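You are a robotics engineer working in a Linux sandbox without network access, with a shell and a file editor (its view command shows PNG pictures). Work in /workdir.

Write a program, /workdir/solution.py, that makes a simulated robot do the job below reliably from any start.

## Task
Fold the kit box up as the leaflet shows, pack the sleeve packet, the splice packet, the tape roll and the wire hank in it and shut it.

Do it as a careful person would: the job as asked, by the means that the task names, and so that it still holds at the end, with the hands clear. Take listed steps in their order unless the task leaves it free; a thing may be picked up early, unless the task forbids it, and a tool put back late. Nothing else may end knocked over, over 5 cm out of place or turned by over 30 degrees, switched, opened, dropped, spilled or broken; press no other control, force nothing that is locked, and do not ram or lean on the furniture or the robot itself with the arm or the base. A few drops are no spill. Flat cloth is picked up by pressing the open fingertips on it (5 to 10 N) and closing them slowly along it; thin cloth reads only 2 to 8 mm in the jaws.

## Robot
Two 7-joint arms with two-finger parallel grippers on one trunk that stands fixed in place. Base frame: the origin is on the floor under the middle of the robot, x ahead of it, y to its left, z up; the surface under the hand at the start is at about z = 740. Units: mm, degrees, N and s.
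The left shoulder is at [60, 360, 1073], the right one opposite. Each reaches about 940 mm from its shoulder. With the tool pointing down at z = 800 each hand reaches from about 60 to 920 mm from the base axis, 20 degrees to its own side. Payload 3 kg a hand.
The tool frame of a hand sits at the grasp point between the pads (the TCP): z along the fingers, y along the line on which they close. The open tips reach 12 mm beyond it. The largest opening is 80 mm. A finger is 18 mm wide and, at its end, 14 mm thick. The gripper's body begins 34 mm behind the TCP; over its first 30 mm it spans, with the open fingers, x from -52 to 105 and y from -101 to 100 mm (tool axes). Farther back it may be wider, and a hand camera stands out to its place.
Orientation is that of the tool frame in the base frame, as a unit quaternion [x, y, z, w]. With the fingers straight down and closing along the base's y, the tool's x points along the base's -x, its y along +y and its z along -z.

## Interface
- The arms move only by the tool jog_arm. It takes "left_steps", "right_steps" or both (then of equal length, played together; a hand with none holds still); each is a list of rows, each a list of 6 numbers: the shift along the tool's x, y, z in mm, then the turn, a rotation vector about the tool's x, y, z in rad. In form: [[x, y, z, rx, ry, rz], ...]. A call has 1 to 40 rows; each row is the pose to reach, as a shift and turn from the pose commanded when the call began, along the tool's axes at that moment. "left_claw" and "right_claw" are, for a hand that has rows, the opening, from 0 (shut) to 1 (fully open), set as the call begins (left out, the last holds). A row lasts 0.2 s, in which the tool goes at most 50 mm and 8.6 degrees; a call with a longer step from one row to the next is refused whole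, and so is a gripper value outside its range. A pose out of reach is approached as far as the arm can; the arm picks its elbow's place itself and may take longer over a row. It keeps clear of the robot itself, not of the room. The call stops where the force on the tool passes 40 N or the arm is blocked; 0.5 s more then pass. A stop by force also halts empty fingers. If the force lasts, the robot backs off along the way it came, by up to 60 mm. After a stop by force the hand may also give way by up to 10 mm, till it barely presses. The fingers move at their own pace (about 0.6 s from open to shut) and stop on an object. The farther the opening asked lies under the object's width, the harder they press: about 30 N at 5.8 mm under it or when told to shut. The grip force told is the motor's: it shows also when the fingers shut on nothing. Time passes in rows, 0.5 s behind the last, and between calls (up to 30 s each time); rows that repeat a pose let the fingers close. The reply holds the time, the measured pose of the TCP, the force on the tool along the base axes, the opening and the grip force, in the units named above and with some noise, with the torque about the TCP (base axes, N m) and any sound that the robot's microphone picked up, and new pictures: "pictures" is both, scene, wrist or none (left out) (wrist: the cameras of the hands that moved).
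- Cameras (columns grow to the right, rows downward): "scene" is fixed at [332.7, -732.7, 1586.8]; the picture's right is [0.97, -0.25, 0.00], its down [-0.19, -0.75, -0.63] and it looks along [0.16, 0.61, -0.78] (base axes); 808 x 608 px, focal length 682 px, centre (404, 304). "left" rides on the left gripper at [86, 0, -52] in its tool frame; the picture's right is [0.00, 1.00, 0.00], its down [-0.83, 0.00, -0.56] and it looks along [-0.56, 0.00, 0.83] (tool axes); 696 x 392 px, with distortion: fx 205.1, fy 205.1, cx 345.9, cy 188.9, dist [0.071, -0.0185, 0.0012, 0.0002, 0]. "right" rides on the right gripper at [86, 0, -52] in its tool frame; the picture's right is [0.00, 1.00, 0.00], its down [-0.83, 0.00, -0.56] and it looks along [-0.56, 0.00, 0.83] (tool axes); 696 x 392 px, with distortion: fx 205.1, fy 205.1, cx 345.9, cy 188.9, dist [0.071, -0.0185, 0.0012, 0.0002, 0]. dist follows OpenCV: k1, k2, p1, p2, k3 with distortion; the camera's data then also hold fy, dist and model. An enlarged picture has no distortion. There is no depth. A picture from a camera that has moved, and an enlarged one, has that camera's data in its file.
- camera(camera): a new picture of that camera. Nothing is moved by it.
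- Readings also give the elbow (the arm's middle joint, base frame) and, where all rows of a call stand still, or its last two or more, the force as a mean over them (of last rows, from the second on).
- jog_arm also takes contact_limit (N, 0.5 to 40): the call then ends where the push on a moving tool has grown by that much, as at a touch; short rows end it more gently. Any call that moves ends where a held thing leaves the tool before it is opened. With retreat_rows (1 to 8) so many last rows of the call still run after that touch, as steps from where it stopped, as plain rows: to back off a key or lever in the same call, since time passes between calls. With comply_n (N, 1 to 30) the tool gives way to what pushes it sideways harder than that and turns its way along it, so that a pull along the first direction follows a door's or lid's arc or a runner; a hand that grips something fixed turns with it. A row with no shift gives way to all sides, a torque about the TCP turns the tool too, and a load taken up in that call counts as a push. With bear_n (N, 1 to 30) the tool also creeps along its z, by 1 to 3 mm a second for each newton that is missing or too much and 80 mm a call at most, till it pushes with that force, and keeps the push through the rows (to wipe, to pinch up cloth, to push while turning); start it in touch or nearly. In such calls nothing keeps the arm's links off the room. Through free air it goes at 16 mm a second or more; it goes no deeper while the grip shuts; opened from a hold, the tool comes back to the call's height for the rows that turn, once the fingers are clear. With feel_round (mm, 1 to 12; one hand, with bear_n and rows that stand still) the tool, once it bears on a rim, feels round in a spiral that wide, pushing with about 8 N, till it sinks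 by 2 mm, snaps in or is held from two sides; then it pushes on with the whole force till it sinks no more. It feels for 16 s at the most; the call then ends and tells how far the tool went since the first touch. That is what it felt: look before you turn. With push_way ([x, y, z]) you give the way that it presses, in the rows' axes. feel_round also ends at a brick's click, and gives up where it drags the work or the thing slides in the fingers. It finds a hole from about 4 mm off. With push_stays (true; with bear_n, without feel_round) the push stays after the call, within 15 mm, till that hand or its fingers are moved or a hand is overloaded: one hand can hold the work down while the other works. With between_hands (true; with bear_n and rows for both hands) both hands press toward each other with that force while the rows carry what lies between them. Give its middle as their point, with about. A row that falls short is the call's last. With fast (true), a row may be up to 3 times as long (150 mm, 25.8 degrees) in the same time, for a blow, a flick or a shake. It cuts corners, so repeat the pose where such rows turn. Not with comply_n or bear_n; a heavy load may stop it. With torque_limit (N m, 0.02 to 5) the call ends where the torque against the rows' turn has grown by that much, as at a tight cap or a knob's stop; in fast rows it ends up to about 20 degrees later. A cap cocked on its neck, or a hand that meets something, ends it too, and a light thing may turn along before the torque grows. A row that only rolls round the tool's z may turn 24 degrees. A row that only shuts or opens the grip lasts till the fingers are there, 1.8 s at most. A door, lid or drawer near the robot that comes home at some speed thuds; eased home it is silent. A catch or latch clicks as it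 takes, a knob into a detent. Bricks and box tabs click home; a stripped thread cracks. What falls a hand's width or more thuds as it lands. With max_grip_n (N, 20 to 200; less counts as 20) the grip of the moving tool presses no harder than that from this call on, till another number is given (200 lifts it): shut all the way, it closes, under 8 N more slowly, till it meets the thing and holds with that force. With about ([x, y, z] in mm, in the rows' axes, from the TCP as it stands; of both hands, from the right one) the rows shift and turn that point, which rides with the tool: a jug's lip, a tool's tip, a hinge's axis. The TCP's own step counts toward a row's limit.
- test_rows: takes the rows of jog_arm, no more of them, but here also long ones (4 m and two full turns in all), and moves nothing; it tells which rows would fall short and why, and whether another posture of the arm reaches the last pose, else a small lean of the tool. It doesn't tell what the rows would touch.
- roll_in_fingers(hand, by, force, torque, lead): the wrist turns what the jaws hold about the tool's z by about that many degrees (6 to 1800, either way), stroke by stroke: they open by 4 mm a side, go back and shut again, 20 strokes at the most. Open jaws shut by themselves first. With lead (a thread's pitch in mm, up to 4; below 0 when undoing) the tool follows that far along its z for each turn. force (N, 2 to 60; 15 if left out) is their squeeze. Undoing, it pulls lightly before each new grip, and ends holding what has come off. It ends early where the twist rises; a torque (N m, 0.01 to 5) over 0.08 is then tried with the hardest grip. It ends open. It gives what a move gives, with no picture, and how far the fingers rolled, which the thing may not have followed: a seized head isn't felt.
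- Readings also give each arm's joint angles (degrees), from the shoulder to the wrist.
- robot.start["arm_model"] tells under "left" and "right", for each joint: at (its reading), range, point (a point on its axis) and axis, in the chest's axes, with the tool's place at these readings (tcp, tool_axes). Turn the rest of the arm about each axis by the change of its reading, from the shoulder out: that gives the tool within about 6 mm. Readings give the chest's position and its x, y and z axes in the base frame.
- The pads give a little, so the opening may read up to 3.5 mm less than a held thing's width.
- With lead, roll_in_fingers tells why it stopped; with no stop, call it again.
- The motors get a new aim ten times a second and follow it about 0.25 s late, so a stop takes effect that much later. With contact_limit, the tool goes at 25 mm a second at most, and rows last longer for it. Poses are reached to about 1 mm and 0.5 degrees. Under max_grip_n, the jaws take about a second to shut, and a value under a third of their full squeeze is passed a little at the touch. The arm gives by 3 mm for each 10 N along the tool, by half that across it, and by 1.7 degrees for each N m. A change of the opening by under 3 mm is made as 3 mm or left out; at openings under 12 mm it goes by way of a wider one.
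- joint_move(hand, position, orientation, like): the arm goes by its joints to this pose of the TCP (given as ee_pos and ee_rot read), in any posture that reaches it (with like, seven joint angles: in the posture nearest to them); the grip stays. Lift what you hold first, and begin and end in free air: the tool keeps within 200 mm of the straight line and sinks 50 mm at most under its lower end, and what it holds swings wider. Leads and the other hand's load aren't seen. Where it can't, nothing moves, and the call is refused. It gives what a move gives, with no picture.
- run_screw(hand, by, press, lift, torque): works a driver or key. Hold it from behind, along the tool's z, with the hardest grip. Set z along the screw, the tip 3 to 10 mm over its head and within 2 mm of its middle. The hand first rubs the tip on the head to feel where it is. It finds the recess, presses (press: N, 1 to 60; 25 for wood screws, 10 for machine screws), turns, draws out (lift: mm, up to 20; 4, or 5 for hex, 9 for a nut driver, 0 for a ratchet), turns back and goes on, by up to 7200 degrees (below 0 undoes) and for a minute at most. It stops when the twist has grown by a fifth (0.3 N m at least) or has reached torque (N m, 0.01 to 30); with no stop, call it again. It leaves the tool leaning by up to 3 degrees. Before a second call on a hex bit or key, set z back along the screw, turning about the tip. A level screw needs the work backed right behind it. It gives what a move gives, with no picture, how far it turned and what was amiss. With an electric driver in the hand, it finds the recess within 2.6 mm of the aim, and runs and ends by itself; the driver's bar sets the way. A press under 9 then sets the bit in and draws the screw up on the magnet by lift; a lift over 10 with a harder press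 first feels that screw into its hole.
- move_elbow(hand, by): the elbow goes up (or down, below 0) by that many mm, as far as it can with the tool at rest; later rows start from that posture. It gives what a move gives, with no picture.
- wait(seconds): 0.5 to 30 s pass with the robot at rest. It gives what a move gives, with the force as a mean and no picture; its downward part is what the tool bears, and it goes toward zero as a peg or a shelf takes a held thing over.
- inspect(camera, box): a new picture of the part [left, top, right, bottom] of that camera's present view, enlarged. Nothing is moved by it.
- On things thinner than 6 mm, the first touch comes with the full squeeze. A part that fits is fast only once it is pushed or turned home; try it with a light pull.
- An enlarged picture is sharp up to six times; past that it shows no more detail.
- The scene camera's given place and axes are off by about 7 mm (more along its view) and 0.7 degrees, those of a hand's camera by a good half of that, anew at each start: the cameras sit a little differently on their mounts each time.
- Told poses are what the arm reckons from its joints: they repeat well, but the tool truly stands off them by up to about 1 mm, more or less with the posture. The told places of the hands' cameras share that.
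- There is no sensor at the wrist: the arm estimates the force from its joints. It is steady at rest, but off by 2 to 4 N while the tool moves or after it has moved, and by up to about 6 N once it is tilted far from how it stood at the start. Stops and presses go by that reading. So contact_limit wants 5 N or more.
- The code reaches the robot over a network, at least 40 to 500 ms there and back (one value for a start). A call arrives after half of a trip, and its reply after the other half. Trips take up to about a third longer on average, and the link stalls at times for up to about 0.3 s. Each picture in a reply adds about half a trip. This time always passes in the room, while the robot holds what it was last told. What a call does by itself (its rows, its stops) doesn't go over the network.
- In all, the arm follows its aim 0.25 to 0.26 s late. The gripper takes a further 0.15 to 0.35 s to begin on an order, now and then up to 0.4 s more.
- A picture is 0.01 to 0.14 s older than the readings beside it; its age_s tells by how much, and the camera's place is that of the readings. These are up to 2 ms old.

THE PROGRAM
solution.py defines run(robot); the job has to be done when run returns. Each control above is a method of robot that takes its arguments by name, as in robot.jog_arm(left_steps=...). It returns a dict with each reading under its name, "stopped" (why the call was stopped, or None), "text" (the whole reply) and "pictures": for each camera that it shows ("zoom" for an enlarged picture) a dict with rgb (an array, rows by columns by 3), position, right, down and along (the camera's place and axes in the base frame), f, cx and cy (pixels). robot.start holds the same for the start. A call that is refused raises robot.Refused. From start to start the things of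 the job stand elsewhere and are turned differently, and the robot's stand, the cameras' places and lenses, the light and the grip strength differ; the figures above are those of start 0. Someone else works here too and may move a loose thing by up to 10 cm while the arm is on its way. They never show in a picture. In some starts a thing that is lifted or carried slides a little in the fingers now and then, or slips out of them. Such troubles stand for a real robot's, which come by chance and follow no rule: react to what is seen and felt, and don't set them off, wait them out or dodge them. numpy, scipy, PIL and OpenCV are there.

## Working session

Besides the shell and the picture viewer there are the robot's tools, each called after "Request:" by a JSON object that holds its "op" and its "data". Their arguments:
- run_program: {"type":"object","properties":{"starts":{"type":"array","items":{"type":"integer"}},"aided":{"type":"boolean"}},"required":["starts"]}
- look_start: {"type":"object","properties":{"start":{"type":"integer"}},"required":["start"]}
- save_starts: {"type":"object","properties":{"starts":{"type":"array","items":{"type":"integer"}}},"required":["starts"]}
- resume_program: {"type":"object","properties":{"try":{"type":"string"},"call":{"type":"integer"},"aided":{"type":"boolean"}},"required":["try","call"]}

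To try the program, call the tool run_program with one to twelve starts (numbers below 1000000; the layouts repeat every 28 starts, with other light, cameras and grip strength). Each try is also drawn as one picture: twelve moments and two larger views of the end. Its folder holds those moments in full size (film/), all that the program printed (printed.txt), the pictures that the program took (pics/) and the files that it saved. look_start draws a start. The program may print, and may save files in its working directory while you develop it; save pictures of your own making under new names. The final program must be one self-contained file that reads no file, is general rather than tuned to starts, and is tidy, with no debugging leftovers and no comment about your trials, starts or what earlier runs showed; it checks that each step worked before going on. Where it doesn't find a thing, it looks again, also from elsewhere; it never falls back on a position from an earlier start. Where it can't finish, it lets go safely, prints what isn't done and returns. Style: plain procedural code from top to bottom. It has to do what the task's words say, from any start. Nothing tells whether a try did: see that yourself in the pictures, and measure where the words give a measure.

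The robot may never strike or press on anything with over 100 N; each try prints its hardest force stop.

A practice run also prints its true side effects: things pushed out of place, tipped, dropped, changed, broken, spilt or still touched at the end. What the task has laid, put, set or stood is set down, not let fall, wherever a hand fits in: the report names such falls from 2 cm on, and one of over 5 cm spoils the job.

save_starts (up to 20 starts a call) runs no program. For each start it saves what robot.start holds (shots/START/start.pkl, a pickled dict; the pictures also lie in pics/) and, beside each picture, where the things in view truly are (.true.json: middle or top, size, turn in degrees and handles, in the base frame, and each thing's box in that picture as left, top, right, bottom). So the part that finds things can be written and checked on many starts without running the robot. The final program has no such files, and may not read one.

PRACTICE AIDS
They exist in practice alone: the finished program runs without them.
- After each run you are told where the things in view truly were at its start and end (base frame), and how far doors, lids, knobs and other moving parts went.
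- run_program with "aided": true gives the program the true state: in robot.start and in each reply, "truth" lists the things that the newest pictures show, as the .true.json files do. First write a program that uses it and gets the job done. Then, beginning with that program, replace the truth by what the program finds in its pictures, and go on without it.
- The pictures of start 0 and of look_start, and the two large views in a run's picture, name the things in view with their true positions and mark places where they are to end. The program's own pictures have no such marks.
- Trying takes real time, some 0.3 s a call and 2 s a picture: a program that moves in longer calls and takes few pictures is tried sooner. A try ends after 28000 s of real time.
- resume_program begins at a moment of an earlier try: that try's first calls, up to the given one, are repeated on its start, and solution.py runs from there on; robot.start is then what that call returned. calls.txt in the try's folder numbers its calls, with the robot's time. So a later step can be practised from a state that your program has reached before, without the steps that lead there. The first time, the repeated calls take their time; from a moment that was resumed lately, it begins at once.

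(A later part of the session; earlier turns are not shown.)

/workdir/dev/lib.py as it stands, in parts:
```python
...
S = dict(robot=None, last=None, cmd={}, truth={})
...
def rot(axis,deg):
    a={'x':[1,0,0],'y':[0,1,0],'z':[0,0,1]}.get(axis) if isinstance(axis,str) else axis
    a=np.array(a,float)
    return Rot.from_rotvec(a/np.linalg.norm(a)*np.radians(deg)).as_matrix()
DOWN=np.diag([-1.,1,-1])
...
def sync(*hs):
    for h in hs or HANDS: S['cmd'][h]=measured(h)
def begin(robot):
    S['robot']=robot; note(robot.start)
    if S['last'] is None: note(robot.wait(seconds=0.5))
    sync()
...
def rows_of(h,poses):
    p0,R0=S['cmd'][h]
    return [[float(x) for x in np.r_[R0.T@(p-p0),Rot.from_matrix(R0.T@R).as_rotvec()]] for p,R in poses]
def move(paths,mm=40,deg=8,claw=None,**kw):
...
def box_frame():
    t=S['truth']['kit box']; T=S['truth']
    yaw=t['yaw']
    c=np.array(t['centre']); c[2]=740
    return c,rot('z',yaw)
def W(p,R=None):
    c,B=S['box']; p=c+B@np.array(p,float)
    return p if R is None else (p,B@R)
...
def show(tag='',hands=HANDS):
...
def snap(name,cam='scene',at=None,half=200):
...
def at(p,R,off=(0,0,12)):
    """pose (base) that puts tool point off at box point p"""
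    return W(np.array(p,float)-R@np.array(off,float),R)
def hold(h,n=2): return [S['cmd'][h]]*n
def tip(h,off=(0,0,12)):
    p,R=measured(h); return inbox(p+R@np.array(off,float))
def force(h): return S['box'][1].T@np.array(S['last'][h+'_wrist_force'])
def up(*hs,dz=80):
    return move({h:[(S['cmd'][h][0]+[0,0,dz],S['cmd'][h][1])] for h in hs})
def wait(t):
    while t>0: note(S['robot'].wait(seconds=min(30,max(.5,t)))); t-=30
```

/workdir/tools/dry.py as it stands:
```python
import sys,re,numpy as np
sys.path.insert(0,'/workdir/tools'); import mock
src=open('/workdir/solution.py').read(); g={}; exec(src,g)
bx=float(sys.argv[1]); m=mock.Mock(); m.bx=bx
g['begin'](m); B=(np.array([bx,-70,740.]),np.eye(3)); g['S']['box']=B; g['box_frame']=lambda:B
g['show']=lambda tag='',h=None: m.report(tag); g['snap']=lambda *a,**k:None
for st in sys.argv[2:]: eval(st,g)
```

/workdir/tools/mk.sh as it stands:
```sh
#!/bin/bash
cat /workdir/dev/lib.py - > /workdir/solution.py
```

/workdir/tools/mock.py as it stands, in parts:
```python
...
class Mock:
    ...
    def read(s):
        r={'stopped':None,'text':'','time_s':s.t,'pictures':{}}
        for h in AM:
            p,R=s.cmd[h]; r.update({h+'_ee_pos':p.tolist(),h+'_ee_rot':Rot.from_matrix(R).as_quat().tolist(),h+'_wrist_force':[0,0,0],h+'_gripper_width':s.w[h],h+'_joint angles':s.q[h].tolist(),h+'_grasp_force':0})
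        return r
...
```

```bash
cd /workdir && tail -n 32 runs/016_*/solution.py
```

```text
def snap(name,cam='scene',at=None,half=200):
    rb=S['robot']
    if at is None: r=note(rb.camera(camera=cam)); p=r['pictures'][cam]
    else:
        if 'scene' not in S: S['scene']=(rb.start.get('pictures') or {}).get('scene') or rb.camera(camera='scene')['pictures']['scene']
        c=S['scene']; d=np.array(at)-c['position']; z=d@c['along']; u=d@c['right']/z*c['f']+c['cx']; v=d@c['down']/z*c['f']+c['cy']; w=half/z*c['f']
        r=note(rb.inspect(camera='scene',box=[int(max(0,u-w)),int(max(0,v-.75*w)),int(min(808,u+w)),int(min(608,v+.75*w))])); p=r['pictures']['zoom']
    S['n']=S.get('n',0)+1
    Image.fromarray(p['rgb']).save('s%02d_%s.png'%(S['n'],name))
    return p
def at(p,R,off=(0,0,12)):
    """pose (base) that puts tool point off at box point p"""
    return W(np.array(p,float)-R@np.array(off,float),R)
def hold(h,n=2): return [S['cmd'][h]]*n
def run(robot):
    begin(robot); S['box']=box_frame()
    RL=rot('x',-14)@rot('z',-90)@DOWN
    s=-1
    move({'left':[at((-s*40,45,100),RL),at((-s*40,45,10),RL)],'right':[at((s*110,-45,110),rot('z',90)@DOWN)]},claw={'left':80})
    move({'left':[at((-s*40,45,-8),RL)]*3},mm=4); snap('a','right')
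    V={'pad':(rot('y',s*2.3)@rot('z',90)@DOWN,(0,-s*40,12),80,-40),'outer':(rot('z',90)@DOWN,(0,s*22,12),15,-20),'side':(DOWN,(-9,0,12),80,0),'side3':(rot('y',3)@DOWN,(-9,0,12),80,0)}
    for v,(R,off,w,y) in V.items():
        move({'right':[at((s*155,y,30),R,off)]},claw={'right':w})
        for z in (-1.5,-.5,0.5,1.2):
            S['box']=box_frame()
            move({'right':[at((s*150,y,10),R,off),at((s*150,y,4),R,off)]+[at((s*(148+k/2),y,max(k,z)),R,off) for k in (3,2,1,0,-1,-2,-2)]})
            z0=inbox(measured('right')[0]+measured('right')[1]@off)[2]
            way=(R.T@[-s,0,0]).tolist(); p0=S['cmd']['right']
            r=move({'right':hold('right',3)+[(p0[0]+[0,0,7-z],p0[1])]*2},mm=2,bear_n=9,push_way=way); show('%s z%.1f %.1f'%(v,z,z0),['right'])
            sync('right')
            move({'right':[at((s*155,y,10),R,off)]*3}); sync('right')
            move({'right':[at((s*125,y,10),R,off),at((s*125,y,3),R,off),at((s*125,y,3),R,off),at((s*125,y,10),R,off)]},mm=2)
```

```bash
cd /workdir && cat > dev/st2.py <<'E'
F,K='right','left'
RF=rot('z',90)@DOWN; RK=rot('z',-90)@DOWN; RA={F:RF,K:RK}; SY={F:-1,K:1}
def cs(d): return np.cos(np.radians(d)),np.sin(np.radians(d))
def press(h,xy,R,z0=3,want=24,off=(0,0,12)):
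    """put the fingertips on the card and lean on it"""
    z=z0-min((R@np.array([sx*9,0,0]))[2] for sx in (-1,1))
    move({h:[at((*xy,z+1.5),R,off)]*2},mm=15)
    move({h:hold(h,5)},bear_n=want,push_stays=True,push_way=(R.T@[0,0,-1]).tolist()); sync(h)
def side_path(s,R,y,phis,hx=91.5,w=80,ox=0):
    """pad corner poses; phis: list of (phi, radius, inward shift, down shift)"""
    sg=np.sign((R@[0,1,0])[0])*s; out=[]
    for ph,r,dx,dz in phis:
        c,n=cs(ph); out.append(at((s*(hx+r*c+1.5*n-dx),y,max(.3,1.5+r*n-1.5*c-dz)),R,(ox,sg*w/2,12)))
    return out
def lift_side(s,h,o):
    R=rot('y',2.2*s)@RA[h]; y=40*SY[h]; sg=np.sign((R@[0,1,0])[0])*s; off=(0,sg*40,12)
    Ro=rot('x',-14*SY[o])@RA[o]; po=(-s*15,48*SY[o])
    move({h:[at((s*150,y,90),R,off)],o:[at((*po,90),Ro)]},claw={h:80,o:80})
    press(o,po,Ro); show('held',[o])
    move({h:[at((s*150,y,4),R,off)]},mm=20)
    move({h:[at((s*150,y,.5),R,off),at((s*146,y,.5),R,off)]},mm=1.5); show('down',[h])
    way=(R.T@[-s,0,0]).tolist()
    move({h:hold(h,8)+side_path(s,R,y,[(p,53.5,-1,-.5) for p in (1.5,4,7,10,14,18,22,26,30,34,38,42,46,50,54)])},bear_n=8,push_way=way); show('arc'); sync(h)
    p=tip(h,off)
    move({h:[at(p+[s*25,0,5],R,off),at(p+[s*25,0,50],R,off)]},mm=15); show('off',[h])
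    up(o,dz=80)
def stage2a():
    move({h:[at((0,150*SY[h],200),RA[h])] for h in RA})
    lift_side(-1,K,F); S['box']=box_frame(); lift_side(1,F,K); show('2a')
def stage2b():
    Rf=rot('x',15)@RF; Rk=rot('x',-15)@RK
    job={F:(1,Rf,-44),K:(-1,Rk,44)}
    def go(ph,**k): return move({h:side_path(*job[h],ph,ox=9) for h in job},**k)
    go([(18,53.5,-8,-60)],mm=30); go([(18,53.5,-8,12)],mm=15); show('beside')
    go([(p,53.5,5,12) for p in (18,25,32)],mm=4); show('32')
    go([(p,53.5,3,12) for p in (40,50,60)],mm=6); show('60')
    go([(70,53.5,1,12),(80,53.5,1,12),(90,42,1,0),(105,42,1,0),(120,42,1,0),(135,42,1,0)],mm=6); show('135')
    snap('135',at=W((0,0,0)),half=250)
    if S['truth']['left side']['now']<50: return
    for t in (2,10,20,30):
        wait(t)
        go([(p,42,0,0) for p in (120,105,90,70,55)],mm=8); show('rest after %d'%t,[])
        go([(p,42,1,0) for p in (70,90,105,120,135)],mm=8); show('again',[])
    go([(p,42,0,0) for p in (120,105,90,70,55)],mm=8)
    up(F,K,dz=70); show('2b')
E
(cat dev/st2.py; cat <<'E'
def run(robot):
    begin(robot); S['box']=box_frame()
    stage2a(); S['box']=box_frame(); stage2b()
E
) | tools/mk.sh; python tools/dry.py 568 'stage2a()' 2>&1 | head -12
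```

```text
held           t=9 gap 29 body/l6@3.6 low 27 err 0.2 lim 44 r4 leafX 86
down           t=13 gap 29 body/l6@5.0 low 27 err 0.0 lim 48 l4 leafX 86
arc            t=18 gap 30 body/black@7.3 low 27 err 0.0 lim 51 l4 leafX 86
off            t=20 gap 28 body/l6@8.3 low 27 err 0.0 lim 47 l4 leafX 86
held           t=27 gap 32 black/body@10.2 low 27 err 0.0 lim 48 r4 leafX 126
down           t=30 gap 30 black/body@14.5 low 27 err 0.0 lim 50 r2 leafX 183
arc            t=36 gap 30 black/body@15.6 low 27 err 0.0 lim 51 r2 leafX 180
off            t=38 gap 33 body/black@16.0 low 27 err 0.0 lim 56 r2 leafX 142
2a             t=39 gap 32 body/black@17.1 low 67 err 0.0 lim 54 l6 leafX 123
```

Request:
{"op": "run_program", "data": {"starts": [22], "aided": true}}

```text
start 22: the program ran to its end; ended at 47 s after 23 calls; force stops 1, the hardest at 40 N; side effects: none; picture: runs/020_start22/film.png
truly, at the start (base frame, mm): kit box middle [568.0, -83.0, 741.0], turned -4.0 degrees; sleeve packet middle [850.0, -406.0, 750.0], turned 152.0 degrees; kit box inside top [568.0, -81.0, 743.0], turned -4.0 degrees; splice packet middle [564.0, -400.0, 750.0], turned 131.0 degrees; tape roll middle [736.0, 341.0, 749.0], turned 98.0 degrees; wire hank middle [493.0, 312.0, 750.0], turned 74.0 degrees; kit box lid flap middle [590.0, 271.0, 741.0], turned to 0.0 degrees (shut 90.0, open 0.0); kit box right lid wing middle [691.0, 155.0, 741.0], turned to 0.0 degrees (shut 90.0, open 0.0); kit box lid middle [583.0, 158.0, 741.0], turned to 0.0 degrees (shut 90.0, open 0.0); kit box inner wall middle [557.0, -265.0, 741.0], turned to 0.0 degrees (shut 90.0, open 0.0); kit box wall top middle [559.0, -236.0, 741.0], turned to -0.0 degrees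 (shut 90.0, open 0.0); kit box front wall middle [561.0, -206.0, 741.0], turned to -0.0 degrees (shut 90.0, open 0.0); kit box left lid wing middle [476.0, 168.0, 741.0], turned to 0.0 degrees (shut 90.0, open 0.0); kit box left front ear middle [443.0, -198.0, 741.0], turned to -0.0 degrees (shut 90.0, open 0.0); kit box back wall middle [576.0, 40.0, 741.0], turned to -0.0 degrees (shut 90.0, open 0.0); kit box right back ear middle [694.0, 32.0, 741.0], turned to 0.0 degrees (shut 90.0, open 0.0)
truly, at the end (base frame, mm): kit box middle [569.0, -84.0, 742.0], turned -4.0 degrees; sleeve packet middle [850.0, -406.0, 750.0], turned 152.0 degrees; kit box inside top [569.0, -82.0, 743.0], turned -4.0 degrees; splice packet middle [564.0, -400.0, 750.0], turned 131.0 degrees; tape roll middle [736.0, 341.0, 749.0], turned 98.0 degrees; wire hank middle [493.0, 312.0, 750.0], turned 74.0 degrees; kit box front wall middle [560.0, -207.0, 742.0], turned to 0.0 degrees (shut 90.0, open 0.0); kit box back wall middle [578.0, 39.0, 741.0], turned to -0.0 degrees (shut 90.0, open 0.0); kit box left side middle [451.0, -75.0, 742.0], turned to 0.0 degrees (shut 90.0, open 0.0); kit box right side middle [687.0, -92.0, 742.0], turned to 0.0 degrees (shut 90.0, open 0.0); kit box wall top middle [558.0, -236.0, 742.0], turned to -0.0 degrees (shut 90.0, open 0.0); kit box left back ear middle [460.0, 47.0, 742.0], turned to 0.0 degrees (shut 90.0, open 0.0); kit box right front ear middle [678.0, -214.0, 742.0], turned to 0.0 degrees (shut 90.0, open 0.0); kit box inner wall middle [556.0, -266.0, 742.0], turned to -0.0 degrees (shut 90.0, open 0.0); kit box left front ear middle [443.0, -197.0, 742.0], turned to 0.0 degrees (shut 90.0, open 0.0); kit box right back ear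 middle [695.0, 30.0, 742.0], turned to 0.0 degrees (shut 90.0, open 0.0)
truly, parts that move: kit box lid flap turns from 90 (shut) to 0 (open) degrees: 0 at the start, 0 to 0 on the way, 0 at the end; kit box right lid wing turns from 90 (shut) to 0 (open) degrees: 0 at the start, 0 to 0 on the way, 0 at the end; kit box lid turns from 90 (shut) to 0 (open) degrees: 0 at the start, 0 to 0 on the way, 0 at the end; kit box inner wall turns from 90 (shut) to 0 (open) degrees: 0 at the start, 0 to 0 on the way, -0 at the end; kit box wall top turns from 90 (shut) to 0 (open) degrees: -0 at the start, -0 to -0 on the way, -0 at the end; kit box front wall turns from 90 (shut) to 0 (open) degrees: -0 at the start, -0 to -0 on the way, 0 at the end; kit box left lid wing turns from 90 (shut) to 0 (open) degrees: 0 at the start, 0 to 0 on the way, 0 at the end; kit box left front ear turns from 90 (shut) to 0 (open) degrees: -0 at the start, -0 to -0 on the way, 0 at the end
  SHORT left h row 5 (row 5: the arm would meet the other arm; short by 27.0 mm and 0.0 degrees)
held t=9  box[0, 0, 1] y-4 t0 |r [15.6, -47.5, 4.2] F[-6.6, -3.3, 23.7] w80
down t=12  box[1, 0, 1] y-4 t0 |l [-91.0, 55.6, 17.7] F[0.1, -0.6, 0.5] w80
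arc t=17  box[1, 0, 1] y-4 t0 |l [-5.5, 55.8, 60.7] F[-0.3, -0.7, -0.4] w80 |r [15.8, -47.5, 4.2] F[-6.1, -2.7, 23.5] w80
off t=19  box[1, 0, 1] y-4 t0 |l [-30.9, 55.7, 111.8] F[0.6, 0.1, -2.5] w80
held t=25  box[1, 0, 1] y-4 t0 |l [-14.8, 47.9, 4.7] F[-5.2, 3.8, 23.2] w80
down t=28  box[1, 0, 1] y-4 t0 |r [109.8, -39.9, 1.1] F[3.8, -2.8, 15.8] w80
arc t=33  box[0, -1, 1] y-4 t0 |l [-14.4, 47.1, 4.9] F[-6.0, 3.2, 24.3] w80 |r [71.2, -40.1, 35.6] F[-0.3, -2.2, -1.4] w80
off t=35  box[0, -1, 1] y-4 t0 |r [96.1, -40.4, 84.3] F[-1.2, 0.0, 0.4] w80
2a t=36  box[0, -1, 2] y-4 t0 |l [-15.2, 48.9, 73.3] F[1.3, -0.3, -2.3] w80 |r [96.6, -40.3, 85.3] F[-1.7, -0.7, 0.2] w80
  STOP stopped in row 5 (left hand): the force on the tool passed its limit at 40 N (the readings are from 
beside t=39  box[1, 0, 1] y-4 t0 |l [-110.1, 35.1, 5.4] F[0.7, -0.9, -0.9] w80 |r [111.7, -36.3, 15.2] F[-0.6, 0.5, -1.0] w80
32 t=42  box[1, 0, 2] y-4 t0 |l [-92.8, 34.7, 18.7] F[1.7, 0.4, -1.5] w80 |r [91.7, -35.0, 18.9] F[-0.1, -0.4, -2.0] w80
60 t=43  box[1, 0, 2] y-4 t0 |l [-76.9, 35.0, 37.5] F[0.9, 0.6, -1.6] w80 |r [76.2, -35.3, 37.9] F[0.3, -1.3, -0.7] w80
135 t=46  box[1, 0, 2] y-4 t0 |l [-22.3, 35.0, 33.8] F[1.1, -0.2, -1.2] w80 |r [22.1, -34.8, 35.1] F[1.5, -0.7, -0.1] w80
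```

```bash
cd /workdir
(cat dev/st2.py; cat <<'E'
import re
def sep(name,fl,fr):
    """fl, fr: y -> pose"""
    ys=[110,95]+list(np.arange(90,24,-2.5))
    a={h+'_steps':rows_of(h,[f(y*sg) for y in ys]) for h,f,sg in (('left',fl,1),('right',fr,-1))}
    t=S['robot'].test_rows(**a)['text']
    m=[int(x) for x in re.findall(r'rows? (\d+)',t)]
    if name=='A': print(t[:500])
    print(name,'first short at sep',2*ys[min(m)-1] if m and 'short' in t else None, 'other arm' in t)
def run(robot):
    begin(robot)
    for bx in (520,):
        S['box']=(np.array([bx,-70,740.]),np.eye(3)); print('bx',bx)
        move({h:[at((0,150*SY[h],150),RA[h])] for h in RA})
        print(S['last']['left_joint angles'],S['last']['right_joint angles'])
        P=lambda x,z,R:(lambda y:at((x,y,z),R))
        Lk=rot('x',-14)@RK; Lf=rot('x',14)@RF
        sep('A',P(-110,2,RK),P(15,3,Lf))
        sep('near L lifts, R x=40',P(-110,2,RK),P(40,3,Lf))
        sep('near L lifts, R x=-15',P(-110,2,RK),P(-15,3,Lf))
        sep('near L lifts up, R x=15',P(-83,45,RK),P(15,3,Lf))
        sep('near L high, R x=15',P(-110,90,RK),P(15,3,Lf))
        sep('near R lifts, L x=15',P(15,3,Lk),P(-110,2,RF))
        sep('near R lifts up, L x=15',P(15,3,Lk),P(-83,45,RF))
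        sep('far R lifts, L x=-15',P(-15,3,Lk),P(110,2,RF))
        sep('far R lifts up, L x=-15',P(-15,3,Lk),P(83,45,RF))
        sep('far L lifts, R x=-15',P(110,2,RK),P(-15,3,Lf))
        sep('far L lifts up, R x=-15',P(83,45,RK),P(-15,3,Lf))
        for x,z in ((110,8),(70,40),(45,43),(22,35)):
            sep('2b L near x=%d'%x,P(-x,z,Lk),P(x,z,Lf))
            sep('2b R near x=%d'%x,P(x,z,Lk),P(-x,z,Lf))
E
) | tools/mk.sh
```

```text
(no output)
```

Request:
{"op": "run_program", "data": {"starts": [22], "aided": true}}

```text
start 22: the program ran to its end; ended at 5 s after 20 calls; force stops 0; side effects: none; picture: runs/021_start22/film.png
truly, at the start (base frame, mm): kit box middle [568.0, -83.0, 741.0], turned -4.0 degrees; sleeve packet middle [850.0, -406.0, 750.0], turned 152.0 degrees; kit box inside top [568.0, -81.0, 743.0], turned -4.0 degrees; splice packet middle [564.0, -400.0, 750.0], turned 131.0 degrees; tape roll middle [736.0, 341.0, 749.0], turned 98.0 degrees; wire hank middle [493.0, 312.0, 750.0], turned 74.0 degrees; kit box lid flap middle [590.0, 271.0, 741.0], turned to 0.0 degrees (shut 90.0, open 0.0); kit box right lid wing middle [691.0, 155.0, 741.0], turned to 0.0 degrees (shut 90.0, open 0.0); kit box lid middle [583.0, 158.0, 741.0], turned to 0.0 degrees (shut 90.0, open 0.0); kit box inner wall middle [557.0, -265.0, 741.0], turned to 0.0 degrees (shut 90.0, open 0.0); kit box wall top middle [559.0, -236.0, 741.0], turned to -0.0 degrees (shut 90.0, open 0.0); kit box front wall middle [561.0, -206.0, 741.0], turned to -0.0 degrees (shut 90.0, open 0.0); kit box left lid wing middle [476.0, 168.0, 741.0], turned to 0.0 degrees (shut 90.0, open 0.0); kit box left front ear middle [443.0, -198.0,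 741.0], turned to -0.0 degrees (shut 90.0, open 0.0); kit box back wall middle [576.0, 40.0, 741.0], turned to -0.0 degrees (shut 90.0, open 0.0); kit box right back ear middle [694.0, 32.0, 741.0], turned to 0.0 degrees (shut 90.0, open 0.0)
truly, at the end (base frame, mm): kit box middle [568.0, -83.0, 741.0], turned -4.0 degrees; sleeve packet middle [850.0, -406.0, 750.0], turned 152.0 degrees; kit box inside top [568.0, -81.0, 743.0], turned -4.0 degrees; splice packet middle [564.0, -400.0, 750.0], turned 131.0 degrees; tape roll middle [736.0, 341.0, 749.0], turned 98.0 degrees; wire hank middle [493.0, 312.0, 750.0], turned 74.0 degrees; kit box wall top middle [559.0, -236.0, 741.0], turned to -0.0 degrees (shut 90.0, open 0.0); kit box front wall middle [561.0, -206.0, 741.0], turned to -0.0 degrees (shut 90.0, open 0.0); kit box inner wall middle [557.0, -265.0, 741.0], turned to 0.0 degrees (shut 90.0, open 0.0); kit box back wall middle [576.0, 40.0, 741.0], turned to -0.0 degrees (shut 90.0, open 0.0); kit box left back ear middle [458.0, 47.0, 741.0], turned to 0.0 degrees (shut 90.0, open 0.0); kit box left front ear middle [443.0, -198.0, 741.0], turned to -0.0 degrees (shut 90.0, open 0.0); kit box left lid wing middle [476.0, 168.0, 741.0], turned to 0.0 degrees (shut 90.0, open 0.0); kit box lid middle [583.0, 158.0, 741.0], turned to 0.0 degrees (shut 90.0, open 0.0); kit box right front ear middle [678.0, -213.0, 741.0], turned to -0.0 degrees (shut 90.0, open 0.0); kit box left side middle [450.0, -76.0, 741.0], turned to 0.0 degrees (shut 90.0, open 0.0)
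truly, parts that move: kit box lid flap turns from 90 (shut) to 0 (open) degrees: 0 at the start, 0 to 0 on the way, 0 at the end; kit box right lid wing turns from 90 (shut) to 0 (open) degrees: 0 at the start, 0 to 0 on the way, 0 at the end; kit box lid turns from 90 (shut) to 0 (open) degrees: 0 at the start, 0 to 0 on the way, 0 at the end; kit box inner wall turns from 90 (shut) to 0 (open) degrees: 0 at the start, 0 to 0 on the way, 0 at the end; kit box wall top turns from 90 (shut) to 0 (open) degrees: -0 at the start, -0 to -0 on the way, -0 at the end; kit box front wall turns from 90 (shut) to 0 (open) degrees: -0 at the start, -0 to -0 on the way, -0 at the end; kit box left lid wing turns from 90 (shut) to 0 (open) degrees: 0 at the start, 0 to 0 on the way, 0 at the end; kit box left front ear turns from 90 (shut) to 0 (open) degrees: -0 at the start, -0 to -0 on the way, -0 at the end
bx 520
[11.7, 13.6, 19.5, 129.5, -7.0, 37.8, -54.1] [10.8, 4.9, 6.1, 140.9, -0.9, 34.3, -72.4]
every row is in reach
A first short at sep None False
near L lifts, R x=40 first short at sep None False
near L lifts, R x=-15 first short at sep None False
near L lifts up, R x=15 first short at sep None False
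near L high, R x=15 first short at sep None False
near R lifts, L x=15 first short at sep None False
near R lifts up, L x=15 first short at sep None False
far R lifts, L x=-15 first short at sep None False
far R lifts up, L x=-15 first short at sep None False
far L lifts, R x=-15 first short at sep None False
far L lifts up, R x=-15 first short at sep None False
2b L near x=110 first short at sep None False
2b R near x=110 first short at sep None False
2b L near x=70 first short at sep None False
2b R near x=70 first short at sep None False
2b L near x=45 first short at sep None False
2b R near x=45 first short at sep None False
2b L near x=22 first short at sep None False
2b R near x=22 first short at sep None False
```

```bash
cd /workdir
(cat dev/st2.py; cat <<'E'
import re
def sep(name,h,x,z,R):
    ys=[220,180]+list(np.arange(160,44,-5))
    t=S['robot'].test_rows(**{h+'_steps':rows_of(h,[at((x,(y-45)*SY[h],z),R) for y in ys])})['text']
    m=[int(x) for x in re.findall(r'rows? (\d+)',t)]
    if 'said' not in S and m: print(t[:300]); S['said']=1
    return '%s(%d,%d):%s'%(name,x,z,ys[min(m)-1] if m else None)
def run(robot):
    begin(robot)
    S['box']=(np.array([540,-70,780.]),np.eye(3))
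    for o,h in ((F,K),(K,F)):
        move({k:[at((0,190*SY[k],100),RA[k])] for k in RA})
        for xo in (-15,15):
            move({o:[at((xo,45*SY[o],3),rot('x',-14*SY[o])@RA[o])]})
            print('holder',o,xo,S['last']['left_joint angles'],S['last']['right_joint angles'])
            print(' '.join(sep('v',h,x,z,RA[h]) for x,z in ((-160,2),(-110,2),(-110,50),(-110,90),(-83,45),(-20,3),(20,3),(83,45),(110,2),(110,90))))
            print(' '.join(sep('l',h,x,z,rot('x',-14*SY[h])@RA[h]) for x,z in ((-200,3),(-120,3),(-60,3),(0,3),(60,3),(120,3),(200,3))))
E
) | tools/mk.sh
```

```text
(no output)
```

Request:
{"op": "run_program", "data": {"starts": [22], "aided": true}}

```text
start 22: the program ran to its end; ended at 16 s after 74 calls; force stops 0; side effects: none; picture: runs/022_start22/film.png
truly, at the start (base frame, mm): kit box middle [568.0, -83.0, 741.0], turned -4.0 degrees; sleeve packet middle [850.0, -406.0, 750.0], turned 152.0 degrees; kit box inside top [568.0, -81.0, 743.0], turned -4.0 degrees; splice packet middle [564.0, -400.0, 750.0], turned 131.0 degrees; tape roll middle [736.0, 341.0, 749.0], turned 98.0 degrees; wire hank middle [493.0, 312.0, 750.0], turned 74.0 degrees; kit box lid flap middle [590.0, 271.0, 741.0], turned to 0.0 degrees (shut 90.0, open 0.0); kit box right lid wing middle [691.0, 155.0, 741.0], turned to 0.0 degrees (shut 90.0, open 0.0); kit box lid middle [583.0, 158.0, 741.0], turned to 0.0 degrees (shut 90.0, open 0.0); kit box inner wall middle [557.0, -265.0, 741.0], turned to 0.0 degrees (shut 90.0, open 0.0); kit box wall top middle [559.0, -236.0, 741.0], turned to -0.0 degrees (shut 90.0, open 0.0); kit box front wall middle [561.0, -206.0, 741.0], turned to -0.0 degrees (shut 90.0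, open 0.0); kit box left lid wing middle [476.0, 168.0, 741.0], turned to 0.0 degrees (shut 90.0, open 0.0); kit box left front ear middle [443.0, -198.0, 741.0], turned to -0.0 degrees (shut 90.0, open 0.0); kit box back wall middle [576.0, 40.0, 741.0], turned to -0.0 degrees (shut 90.0, open 0.0); kit box right back ear middle [694.0, 32.0, 741.0], turned to 0.0 degrees (shut 90.0, open 0.0)
truly, at the end (base frame, mm): kit box middle [568.0, -83.0, 741.0], turned -4.0 degrees; sleeve packet middle [850.0, -406.0, 750.0], turned 152.0 degrees; kit box inside top [568.0, -81.0, 743.0], turned -4.0 degrees; splice packet middle [564.0, -400.0, 750.0], turned 131.0 degrees; tape roll middle [736.0, 341.0, 749.0], turned 98.0 degrees; wire hank middle [493.0, 312.0, 750.0], turned 74.0 degrees; kit box back wall middle [576.0, 40.0, 741.0], turned to -0.0 degrees (shut 90.0, open 0.0); kit box left side middle [450.0, -76.0, 741.0], turned to 0.0 degrees (shut 90.0, open 0.0); kit box left back ear middle [458.0, 47.0, 741.0], turned to 0.0 degrees (shut 90.0, open 0.0); kit box inner wall middle [557.0, -265.0, 741.0], turned to 0.0 degrees (shut 90.0, open 0.0); kit box wall top middle [559.0, -236.0, 741.0], turned to -0.0 degrees (shut 90.0, open 0.0); kit box right side middle [686.0, -90.0, 741.0], turned to 0.0 degrees (shut 90.0, open 0.0); kit box right back ear middle [694.0, 32.0, 741.0], turned to 0.0 degrees (shut 90.0, open 0.0); kit box front wall middle [561.0, -206.0, 741.0], turned to -0.0 degrees (shut 90.0, open 0.0); kit box lid middle [583.0, 158.0, 741.0], turned to 0.0 degrees (shut 90.0, open 0.0); kit box left front ear middle [443.0, -198.0, 741.0], turned to -0.0 degrees (shut 90.0, open 0.0)
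truly, parts that move: kit box lid flap turns from 90 (shut) to 0 (open) degrees: 0 at the start, 0 to 0 on the way, 0 at the end; kit box right lid wing turns from 90 (shut) to 0 (open) degrees: 0 at the start, 0 to 0 on the way, 0 at the end; kit box lid turns from 90 (shut) to 0 (open) degrees: 0 at the start, 0 to 0 on the way, 0 at the end; kit box inner wall turns from 90 (shut) to 0 (open) degrees: 0 at the start, 0 to 0 on the way, 0 at the end; kit box wall top turns from 90 (shut) to 0 (open) degrees: -0 at the start, -0 to -0 on the way, -0 at the end; kit box front wall turns from 90 (shut) to 0 (open) degrees: -0 at the start, -0 to -0 on the way, -0 at the end; kit box left lid wing turns from 90 (shut) to 0 (open) degrees: 0 at the start, 0 to 0 on the way, 0 at the end; kit box left front ear turns from 90 (shut) to 0 (open) degrees: -0 at the start, -0 to -0 on the way, -0 at the end
holder right -15 [8.7, 14.4, 17.7, 130.0, -7.6, 36.5, -57.8] [7.5, 26.3, 18.5, 134.6, 17.5, 15.2, -82.9]
left hand would fall short: row 16, 17, 18, 19, 20, 21, 22, 23, 24, 25, 26 (row 16: the arm would meet the other arm; short by 4.0 mm and 0.0 degrees; no clear posture reaches the last pose from here; it does with the tool turned by [0.0, -15.0, 0.0] degrees about the base axes)
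v(-160,2):95 v(-110,2):105 v(-110,50):105 v(-110,90):105 v(-83,45):105 v(-20,3):55 v(20,3):45 v(83,45):None v(110,2):None v(110,90):None
l(-200,3):None l(-120,3):55 l(-60,3):None l(0,3):None l(60,3):None l(120,3):None l(200,3):None
holder right 15 [8.7, 14.5, 17.7, 129.9, -7.6, 36.6, -57.8] [7.6, 29.0, 16.9, 129.2, 15.6, 18.1, -82.6]
v(-160,2):70 v(-110,2):100 v(-110,50):105 v(-110,90):105 v(-83,45):105 v(-20,3):85 v(20,3):50 v(83,45):45 v(110,2):None v(110,90):None
l(-200,3):None l(-120,3):45 l(-60,3):50 l(0,3):None l(60,3):None l(120,3):None l(200,3):None
holder left -15 [14.7, 35.7, 22.4, 120.7, -3.8, 18.1, -54.0] [6.7, 7.6, 5.0, 139.2, -1.0, 33.4, -77.7]
v(-160,2):50 v(-110,2):50 v(-110,50):50 v(-110,90):50 v(-83,45):45 v(-20,3):45 v(20,3):None v(83,45):None v(110,2):None v(110,90):None
l(-200,3):None l(-120,3):None l(-60,3):None l(0,3):None l(60,3):None l(120,3):None l(200,3):None
holder left 15 [13.6, 38.4, 22.3, 115.2, -4.1, 21.4, -55.7] [6.7, 7.6, 5.0, 139.2, -1.0, 33.4, -77.6]
v(-160,2):None v(-110,2):55 v(-110,50):60 v(-110,90):60 v(-83,45):55 v(-20,3):None v(20,3):45 v(83,45):None v(110,2):None v(110,90):None
l(-200,3):None l(-120,3):None l(-60,3):None l(0,3):None l(60,3):None l(120,3):None l(200,3):None
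```

```bash
cd /workdir
python - <<'E'
s=open('dev/st2.py').read()
a=s.index("def lift_side"); b=s.index("def stage2b")
s=s[:a]+'''def lift_side(s,h):
    R=rot('y',2.4*s)@RA[h]; y=42*SY[h]; sg=np.sign((R@[0,1,0])[0])*s; off=(0,sg*40,12)
    move({h:[at((s*151,y,70),R,off)]},claw={h:80})
    move({h:[at((s*151,y,6),R,off)]*2},mm=20); show('hover',[h]); sync(h)
    move({h:[at((s*150,y,.7),R,off),at((s*146,y,.7),R,off)]},mm=1.5); show('down',[h])
    way=(R.T@[-s,0,0]).tolist()
    move({h:hold(h,8)+side_path(s,R,y,[(p,53.5,-1,-.7) for p in (1.5,4,7,10,14,18,22,26,30,34,38,42,46,50,54)])},bear_n=8,push_way=way); show('arc'); sync(h)
    p=tip(h,off)
    move({h:[at(p+[s*28,0,0],R,off),at([s*151,y,70],R,off)]},mm=15); show('off',[h]); sync(h)
def stage2a():
    Ro=rot('x',-14)@RK
    move({K:[at((0,150,200),RK),at((0,45,60),Ro)],F:[at((0,-150,200),RF),at((-110,-42,70),RF)]})
    press(K,(0,45),Ro); show('held',[K])
    lift_side(-1,F); S['box']=box_frame(); lift_side(1,F); up(K,dz=80); sync(); show('2a')
'''+s[b:]
s=s.replace("job={F:(1,Rf,-44),K:(-1,Rk,44)}","job={F:(-1,Rf,-41),K:(1,Rk,41)}")
open('dev/st2.py','w').write(s)
E
(cat dev/st2.py; cat <<'E'
def run(robot):
    begin(robot); S['box']=box_frame()
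    stage2a(); S['box']=box_frame(); stage2b()
E
) | tools/mk.sh
```

```text
(no output)
```

Request:
{"op": "run_program", "data": {"starts": [22], "aided": true}}

```text
start 22: the program ran to its end; ended at 44 s after 20 calls; force stops 0; side effects: none; picture: runs/023_start22/film.png
truly, at the start (base frame, mm): kit box middle [568.0, -83.0, 741.0], turned -4.0 degrees; sleeve packet middle [850.0, -406.0, 750.0], turned 152.0 degrees; kit box inside top [568.0, -81.0, 743.0], turned -4.0 degrees; splice packet middle [564.0, -400.0, 750.0], turned 131.0 degrees; tape roll middle [736.0, 341.0, 749.0], turned 98.0 degrees; wire hank middle [493.0, 312.0, 750.0], turned 74.0 degrees; kit box lid flap middle [590.0, 271.0, 741.0], turned to 0.0 degrees (shut 90.0, open 0.0); kit box right lid wing middle [691.0, 155.0, 741.0], turned to 0.0 degrees (shut 90.0, open 0.0); kit box lid middle [583.0, 158.0, 741.0], turned to 0.0 degrees (shut 90.0, open 0.0); kit box inner wall middle [557.0, -265.0, 741.0], turned to 0.0 degrees (shut 90.0, open 0.0); kit box wall top middle [559.0, -236.0, 741.0], turned to -0.0 degrees (shut 90.0, open 0.0); kit box front wall middle [561.0, -206.0, 741.0], turned to -0.0 degrees (shut 90.0, open 0.0); kit box left lid wing middle [476.0, 168.0, 741.0], turned to 0.0 degrees (shut 90.0, open 0.0); kit box left front ear middle [443.0, -198.0, 741.0], turned to -0.0 degrees (shut 90.0, open 0.0); kit box back wall middle [576.0, 40.0, 741.0], turned to -0.0 degrees (shut 90.0, open 0.0); kit box right back ear middle [694.0, 32.0, 741.0], turned to 0.0 degrees (shut 90.0, open 0.0)
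truly, at the end (base frame, mm): kit box middle [570.0, -83.0, 742.0], turned -3.0 degrees; sleeve packet middle [850.0, -406.0, 750.0], turned 152.0 degrees; kit box inside top [570.0, -82.0, 743.0], turned -3.0 degrees; splice packet middle [564.0, -400.0, 750.0], turned 131.0 degrees; tape roll middle [736.0, 341.0, 749.0], turned 98.0 degrees; wire hank middle [493.0, 312.0, 750.0], turned 74.0 degrees; kit box front wall middle [563.0, -207.0, 742.0], turned to 0.0 degrees (shut 90.0, open 0.0); kit box back wall middle [577.0, 40.0, 741.0], turned to -0.0 degrees (shut 90.0, open 0.0); kit box right side middle [688.0, -90.0, 742.0], turned to 0.0 degrees (shut 90.0, open 0.0); kit box left side middle [452.0, -77.0, 742.0], turned to 0.0 degrees (shut 90.0, open 0.0); kit box wall top middle [561.0, -236.0, 742.0], turned to 0.0 degrees (shut 90.0, open 0.0); kit box right back ear middle [695.0, 32.0, 742.0], turned to 0.0 degrees (shut 90.0, open 0.0); kit box left front ear middle [445.0, -199.0, 742.0], turned to 0.0 degrees (shut 90.0, open 0.0); kit box inner wall middle [559.0, -266.0, 742.0], turned to -0.0 degrees (shut 90.0, open 0.0); kit box right front ear middle [681.0, -213.0, 742.0], turned to 0.0 degrees (shut 90.0, open 0.0); kit box left back ear middle [459.0, 46.0, 742.0], turned to 0.0 degrees (shut 90.0, open 0.0)
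truly, parts that move: kit box lid flap turns from 90 (shut) to 0 (open) degrees: 0 at the start, 0 to 0 on the way, 0 at the end; kit box right lid wing turns from 90 (shut) to 0 (open) degrees: 0 at the start, 0 to 0 on the way, 0 at the end; kit box lid turns from 90 (shut) to 0 (open) degrees: 0 at the start, 0 to 0 on the way, 0 at the end; kit box inner wall turns from 90 (shut) to 0 (open) degrees: 0 at the start, 0 to 0 on the way, -0 at the end; kit box wall top turns from 90 (shut) to 0 (open) degrees: -0 at the start, -0 to -0 on the way, 0 at the end; kit box front wall turns from 90 (shut) to 0 (open) degrees: -0 at the start, -0 to -0 on the way, 0 at the end; kit box left lid wing turns from 90 (shut) to 0 (open) degrees: 0 at the start, 0 to 0 on the way, 0 at the end; kit box left front ear turns from 90 (shut) to 0 (open) degrees: -0 at the start, -0 to -0 on the way, 0 at the end
held t=8  box[0, 0, 1] y-4 t0 |l [0.6, 44.7, 4.8] F[-4.0, 4.2, 23.7] w80
hover t=10  box[1, 0, 1] y-4 t0 |r [-111.8, -41.5, 8.4] F[-1.1, -0.6, -1.2] w80
down t=12  box[1, 0, 1] y-4 t0 |r [-105.7, -42.3, 1.9] F[-0.1, -0.5, 0.3] w80
arc t=18  box[3, -1, 1] y-3 t0 |l [3.1, 44.5, 4.9] F[-0.4, 2.4, 23.8] w80 |r [-58.3, -42.1, 45.9] F[-0.6, 0.2, 0.5] w80
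off t=19  box[3, -1, 1] y-3 t0 |r [-111.4, -42.5, 71.2] F[0.1, -0.3, -1.3] w80
hover t=23  box[0, 0, 1] y-3 t0 |r [111.0, -41.8, 8.9] F[0.5, -0.2, 0.5] w80
down t=25  box[0, 0, 1] y-3 t0 |r [106.5, -42.3, 2.2] F[0.5, -0.3, -0.6] w80
arc t=30  box[0, 0, 1] y-3 t0 |l [0.6, 44.9, 4.9] F[0.1, 1.7, 22.9] w80 |r [59.4, -41.8, 45.6] F[0.2, 0.8, -0.7] w80
off t=32  box[0, 0, 1] y-3 t0 |r [110.9, -41.8, 71.7] F[-1.3, -0.1, -1.1] w80
2a t=32  box[-1, 1, 2] y-3 t0 |l [-2.8, 46.4, 70.9] F[1.2, 0.4, -3.0] w80 |r [111.6, -41.8, 71.2] F[-1.0, -0.4, -1.1] w80
beside t=37  box[0, 0, 2] y-3 t0 |l [111.4, 31.6, 8.2] F[0.8, 0.0, -0.8] w80 |r [-110.2, -33.0, 7.4] F[-0.2, -0.0, 0.4] w80
32 t=39  box[0, 0, 2] y-3 t0 |l [92.9, 31.4, 20.1] F[1.5, 0.4, -2.4] w80 |r [-93.0, -33.3, 18.8] F[0.6, -0.6, -1.4] w80
60 t=41  box[0, 0, 2] y-3 t0 |l [76.8, 32.1, 38.5] F[3.6, -0.3, -0.5] w80 |r [-76.2, -32.9, 37.6] F[-0.7, -1.3, -1.5] w80
135 t=44  box[0, 0, 2] y-3 t0 |l [22.2, 32.1, 35.6] F[2.9, -0.1, -1.1] w80 |r [-21.7, -33.0, 34.8] F[0.8, -1.0, -0.4] w80
```

```bash
cd /workdir && (cat dev/st2.py; cat <<'E'
def line(h,off,k='left side'):
    p=tip(h,off); f=force(h); return '(%.1f %.1f|%.1f %.1f|%.1f|K%.1f)'%(p[0],p[2],f[0],f[2],S['truth'][k]['now'],tip(K)[0])
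def run(robot):
    begin(robot); S['box']=box_frame()
    Ro=rot('x',-14)@RK
    move({K:[at((0,150,200),RK),at((0,45,60),Ro)],F:[at((0,-150,200),RF),at((-110,-42,70),RF)]})
    press(K,(0,45),Ro); snap('a','right')
    s=-1;h=F;R=rot('y',2.4*s)@RF; y=-30; off=(0,40,12)
    for n in (18,8,12):
        move({h:[at((s*151,y,20),R,off),at((s*151,y,6),R,off)]},mm=10); sync(h)
        move({h:[at((s*150,y,.7),R,off),at((s*146,y,.7),R,off)]},mm=1.5)
        o=[]
        for i in range(2,n+1,2):
            move({h:[at((s*(146-i),y,.7),R,off)]},mm=1); o.append(line(h,off))
        print('push',*o); o=[]
        for z in (2,3,4,5,6,8,10,13,16):
            move({h:[at((s*(146-n),y,z),R,off)]},mm=1); o.append(line(h,off))
        print('lift',*o)
        move({h:[at((s*160,y,20),R,off)]},mm=10)
        move({h:[at((s*125,y,20),R,off),at((s*125,y,3),R,off),at((s*125,y,3),R,off),at((s*125,y,20),R,off)]},mm=3)
E
) | tools/mk.sh
```

```text
(no output)
```

Request:
{"op": "run_program", "data": {"starts": [22], "aided": true}}

```text
start 22: the program ran to its end; ended at 84 s after 62 calls; force stops 0; side effects: wj box is still touched; picture: runs/024_start22/film.png
truly, at the start (base frame, mm): kit box middle [568.0, -83.0, 741.0], turned -4.0 degrees; sleeve packet middle [850.0, -406.0, 750.0], turned 152.0 degrees; kit box inside top [568.0, -81.0, 743.0], turned -4.0 degrees; splice packet middle [564.0, -400.0, 750.0], turned 131.0 degrees; tape roll middle [736.0, 341.0, 749.0], turned 98.0 degrees; wire hank middle [493.0, 312.0, 750.0], turned 74.0 degrees; kit box lid flap middle [590.0, 271.0, 741.0], turned to 0.0 degrees (shut 90.0, open 0.0); kit box right lid wing middle [691.0, 155.0, 741.0], turned to 0.0 degrees (shut 90.0, open 0.0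); kit box lid middle [583.0, 158.0, 741.0], turned to 0.0 degrees (shut 90.0, open 0.0); kit box inner wall middle [557.0, -265.0, 741.0], turned to 0.0 degrees (shut 90.0, open 0.0); kit box wall top middle [559.0, -236.0, 741.0], turned to -0.0 degrees (shut 90.0, open 0.0); kit box front wall middle [561.0, -206.0, 741.0], turned to -0.0 degrees (shut 90.0, open 0.0); kit box left lid wing middle [476.0, 168.0, 741.0], turned to 0.0 degrees (shut 90.0, open 0.0); kit box left front ear middle [443.0, -198.0, 741.0], turned to -0.0 degrees (shut 90.0, open 0.0); kit box back wall middle [576.0, 40.0, 741.0], turned to -0.0 degrees (shut 90.0, open 0.0); kit box right back ear middle [694.0, 32.0, 741.0], turned to 0.0 degrees (shut 90.0, open 0.0)
truly, at the end (base frame, mm): kit box middle [576.0, -83.0, 741.0], turned -2.0 degrees; sleeve packet middle [850.0, -406.0, 750.0], turned 152.0 degrees; kit box inside top [576.0, -81.0, 743.0], turned -2.0 degrees; splice packet middle [564.0, -400.0, 750.0], turned 131.0 degrees; tape roll middle [736.0, 341.0, 749.0], turned 98.0 degrees; wire hank middle [493.0, 312.0, 750.0], turned 74.0 degrees; kit box left side middle [458.0, -79.0, 741.0], turned to 0.0 degrees (shut 90.0, open 0.0); kit box back wall middle [580.0, 40.0, 741.0], turned to 0.0 degrees (shut 90.0, open 0.0); kit box left front ear middle [454.0, -201.0, 742.0], turned to 0.0 degrees (shut 90.0, open 0.0); kit box right side middle [694.0, -87.0, 742.0], turned to 0.0 degrees (shut 90.0, open 0.0); kit box front wall middle [572.0, -206.0, 742.0], turned to 0.0 degrees (shut 90.0, open 0.0); kit box left back ear middle [462.0, 44.0, 742.0], turned to 0.1 degrees (shut 90.0, open 0.0); kit box right back ear middle [698.0, 35.0, 742.0], turned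 to 0.0 degrees (shut 90.0, open 0.0); kit box wall top middle [571.0, -236.0, 742.0], turned to -0.0 degrees (shut 90.0, open 0.0); kit box inner wall middle [570.0, -265.0, 742.0], turned to -0.0 degrees (shut 90.0, open 0.0); kit box lid middle [584.0, 158.0, 741.0], turned to -0.0 degrees (shut 90.0, open 0.0)
truly, parts that move: kit box lid flap turns from 90 (shut) to 0 (open) degrees: 0 at the start, 0 to 0 on the way, 0 at the end; kit box right lid wing turns from 90 (shut) to 0 (open) degrees: 0 at the start, 0 to 0 on the way, 0 at the end; kit box lid turns from 90 (shut) to 0 (open) degrees: 0 at the start, 0 to 0 on the way, -0 at the end; kit box inner wall turns from 90 (shut) to 0 (open) degrees: 0 at the start, 0 to 0 on the way, -0 at the end; kit box wall top turns from 90 (shut) to 0 (open) degrees: -0 at the start, -0 to -0 on the way, -0 at the end; kit box front wall turns from 90 (shut) to 0 (open) degrees: -0 at the start, -0 to -0 on the way, 0 at the end; kit box left lid wing turns from 90 (shut) to 0 (open) degrees: 0 at the start, 0 to 0 on the way, 0 at the end; kit box left front ear turns from 90 (shut) to 0 (open) degrees: -0 at the start, -0 to -0 on the way, 0 at the end
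push (-144.3 0.8|0.0 0.4|0.0|K0.9) (-143.3 0.8|-3.4 0.3|0.0|K1.0) (-142.8 0.5|-5.8 1.5|0.0|K1.5) (-141.7 0.7|-7.9 0.8|-0.0|K2.3) (-140.2 0.5|-9.8 1.4|-0.0|K3.3) (-138.7 0.4|-13.2 2.9|-0.0|K4.3) (-137.4 0.7|-13.0 0.7|-0.0|K4.9) (-135.8 0.7|-16.0 1.7|-0.0|K5.9) (-134.4 0.5|-15.2 1.3|-0.0|K6.3)
lift (-134.3 0.4|-15.4 -0.9|0.0|K6.4) (-133.9 1.5|-14.9 -1.4|1.0|K6.6) (-134.0 2.5|-13.0 -1.5|2.1|K6.7) (-133.9 3.4|-12.9 -1.1|3.2|K6.8) (-133.5 4.6|-12.5 -1.5|4.2|K6.9) (-133.7 5.8|-12.4 -1.3|5.8|K6.9) (-133.2 7.6|-12.2 -2.1|7.9|K7.0) (-132.5 10.8|-10.1 -2.7|10.8|K7.1) (-127.9 16.0|-0.5 0.0|0.0|K7.1)
push (-144.1 0.2|0.4 -0.5|0.0|K6.5) (-142.4 0.6|0.5 -1.8|0.0|K6.5) (-140.4 0.5|-1.4 -1.3|0.0|K6.4) (-138.1 -0.2|-0.5 -1.4|0.0|K6.4)
lift (-138.2 1.4|0.2 -1.6|0.0|K6.4) (-138.3 2.4|0.4 -1.7|0.0|K6.3) (-138.7 3.5|0.9 -1.4|0.0|K6.3) (-137.7 5.0|0.1 -0.8|0.0|K6.4) (-138.1 5.1|-0.0 -0.9|0.0|K6.4) (-137.8 7.8|-0.4 -1.3|0.0|K6.4) (-138.0 8.8|-0.6 -1.8|0.0|K6.3) (-138.0 12.5|-0.8 -1.2|0.0|K6.2) (-138.1 15.2|-1.4 -0.5|0.0|K6.3)
push (-145.1 1.3|-1.3 0.9|0.0|K6.0) (-142.4 0.8|-0.9 -0.2|0.0|K5.9) (-140.1 1.0|-1.0 -0.6|0.0|K5.9) (-138.3 0.5|-0.5 0.0|0.0|K5.9) (-136.4 1.0|-0.1 0.1|0.0|K5.9) (-135.6 1.3|-2.9 -0.3|0.0|K5.9)
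lift (-135.4 1.9|-2.3 -0.6|0.9|K5.6) (-135.4 2.8|-2.5 -0.6|1.7|K5.6) (-135.5 3.8|-2.3 0.4|1.5|K5.6) (-134.3 5.0|0.0 0.9|1.3|K5.6) (-134.7 6.1|-0.0 1.0|1.3|K5.6) (-134.2 8.1|-0.5 0.4|1.3|K5.6) (-134.8 10.0|-0.4 0.0|1.3|K5.6) (-134.3 13.1|-0.3 0.3|1.3|K5.5) (-134.9 15.7|-0.7 0.1|1.3|K5.5)
```

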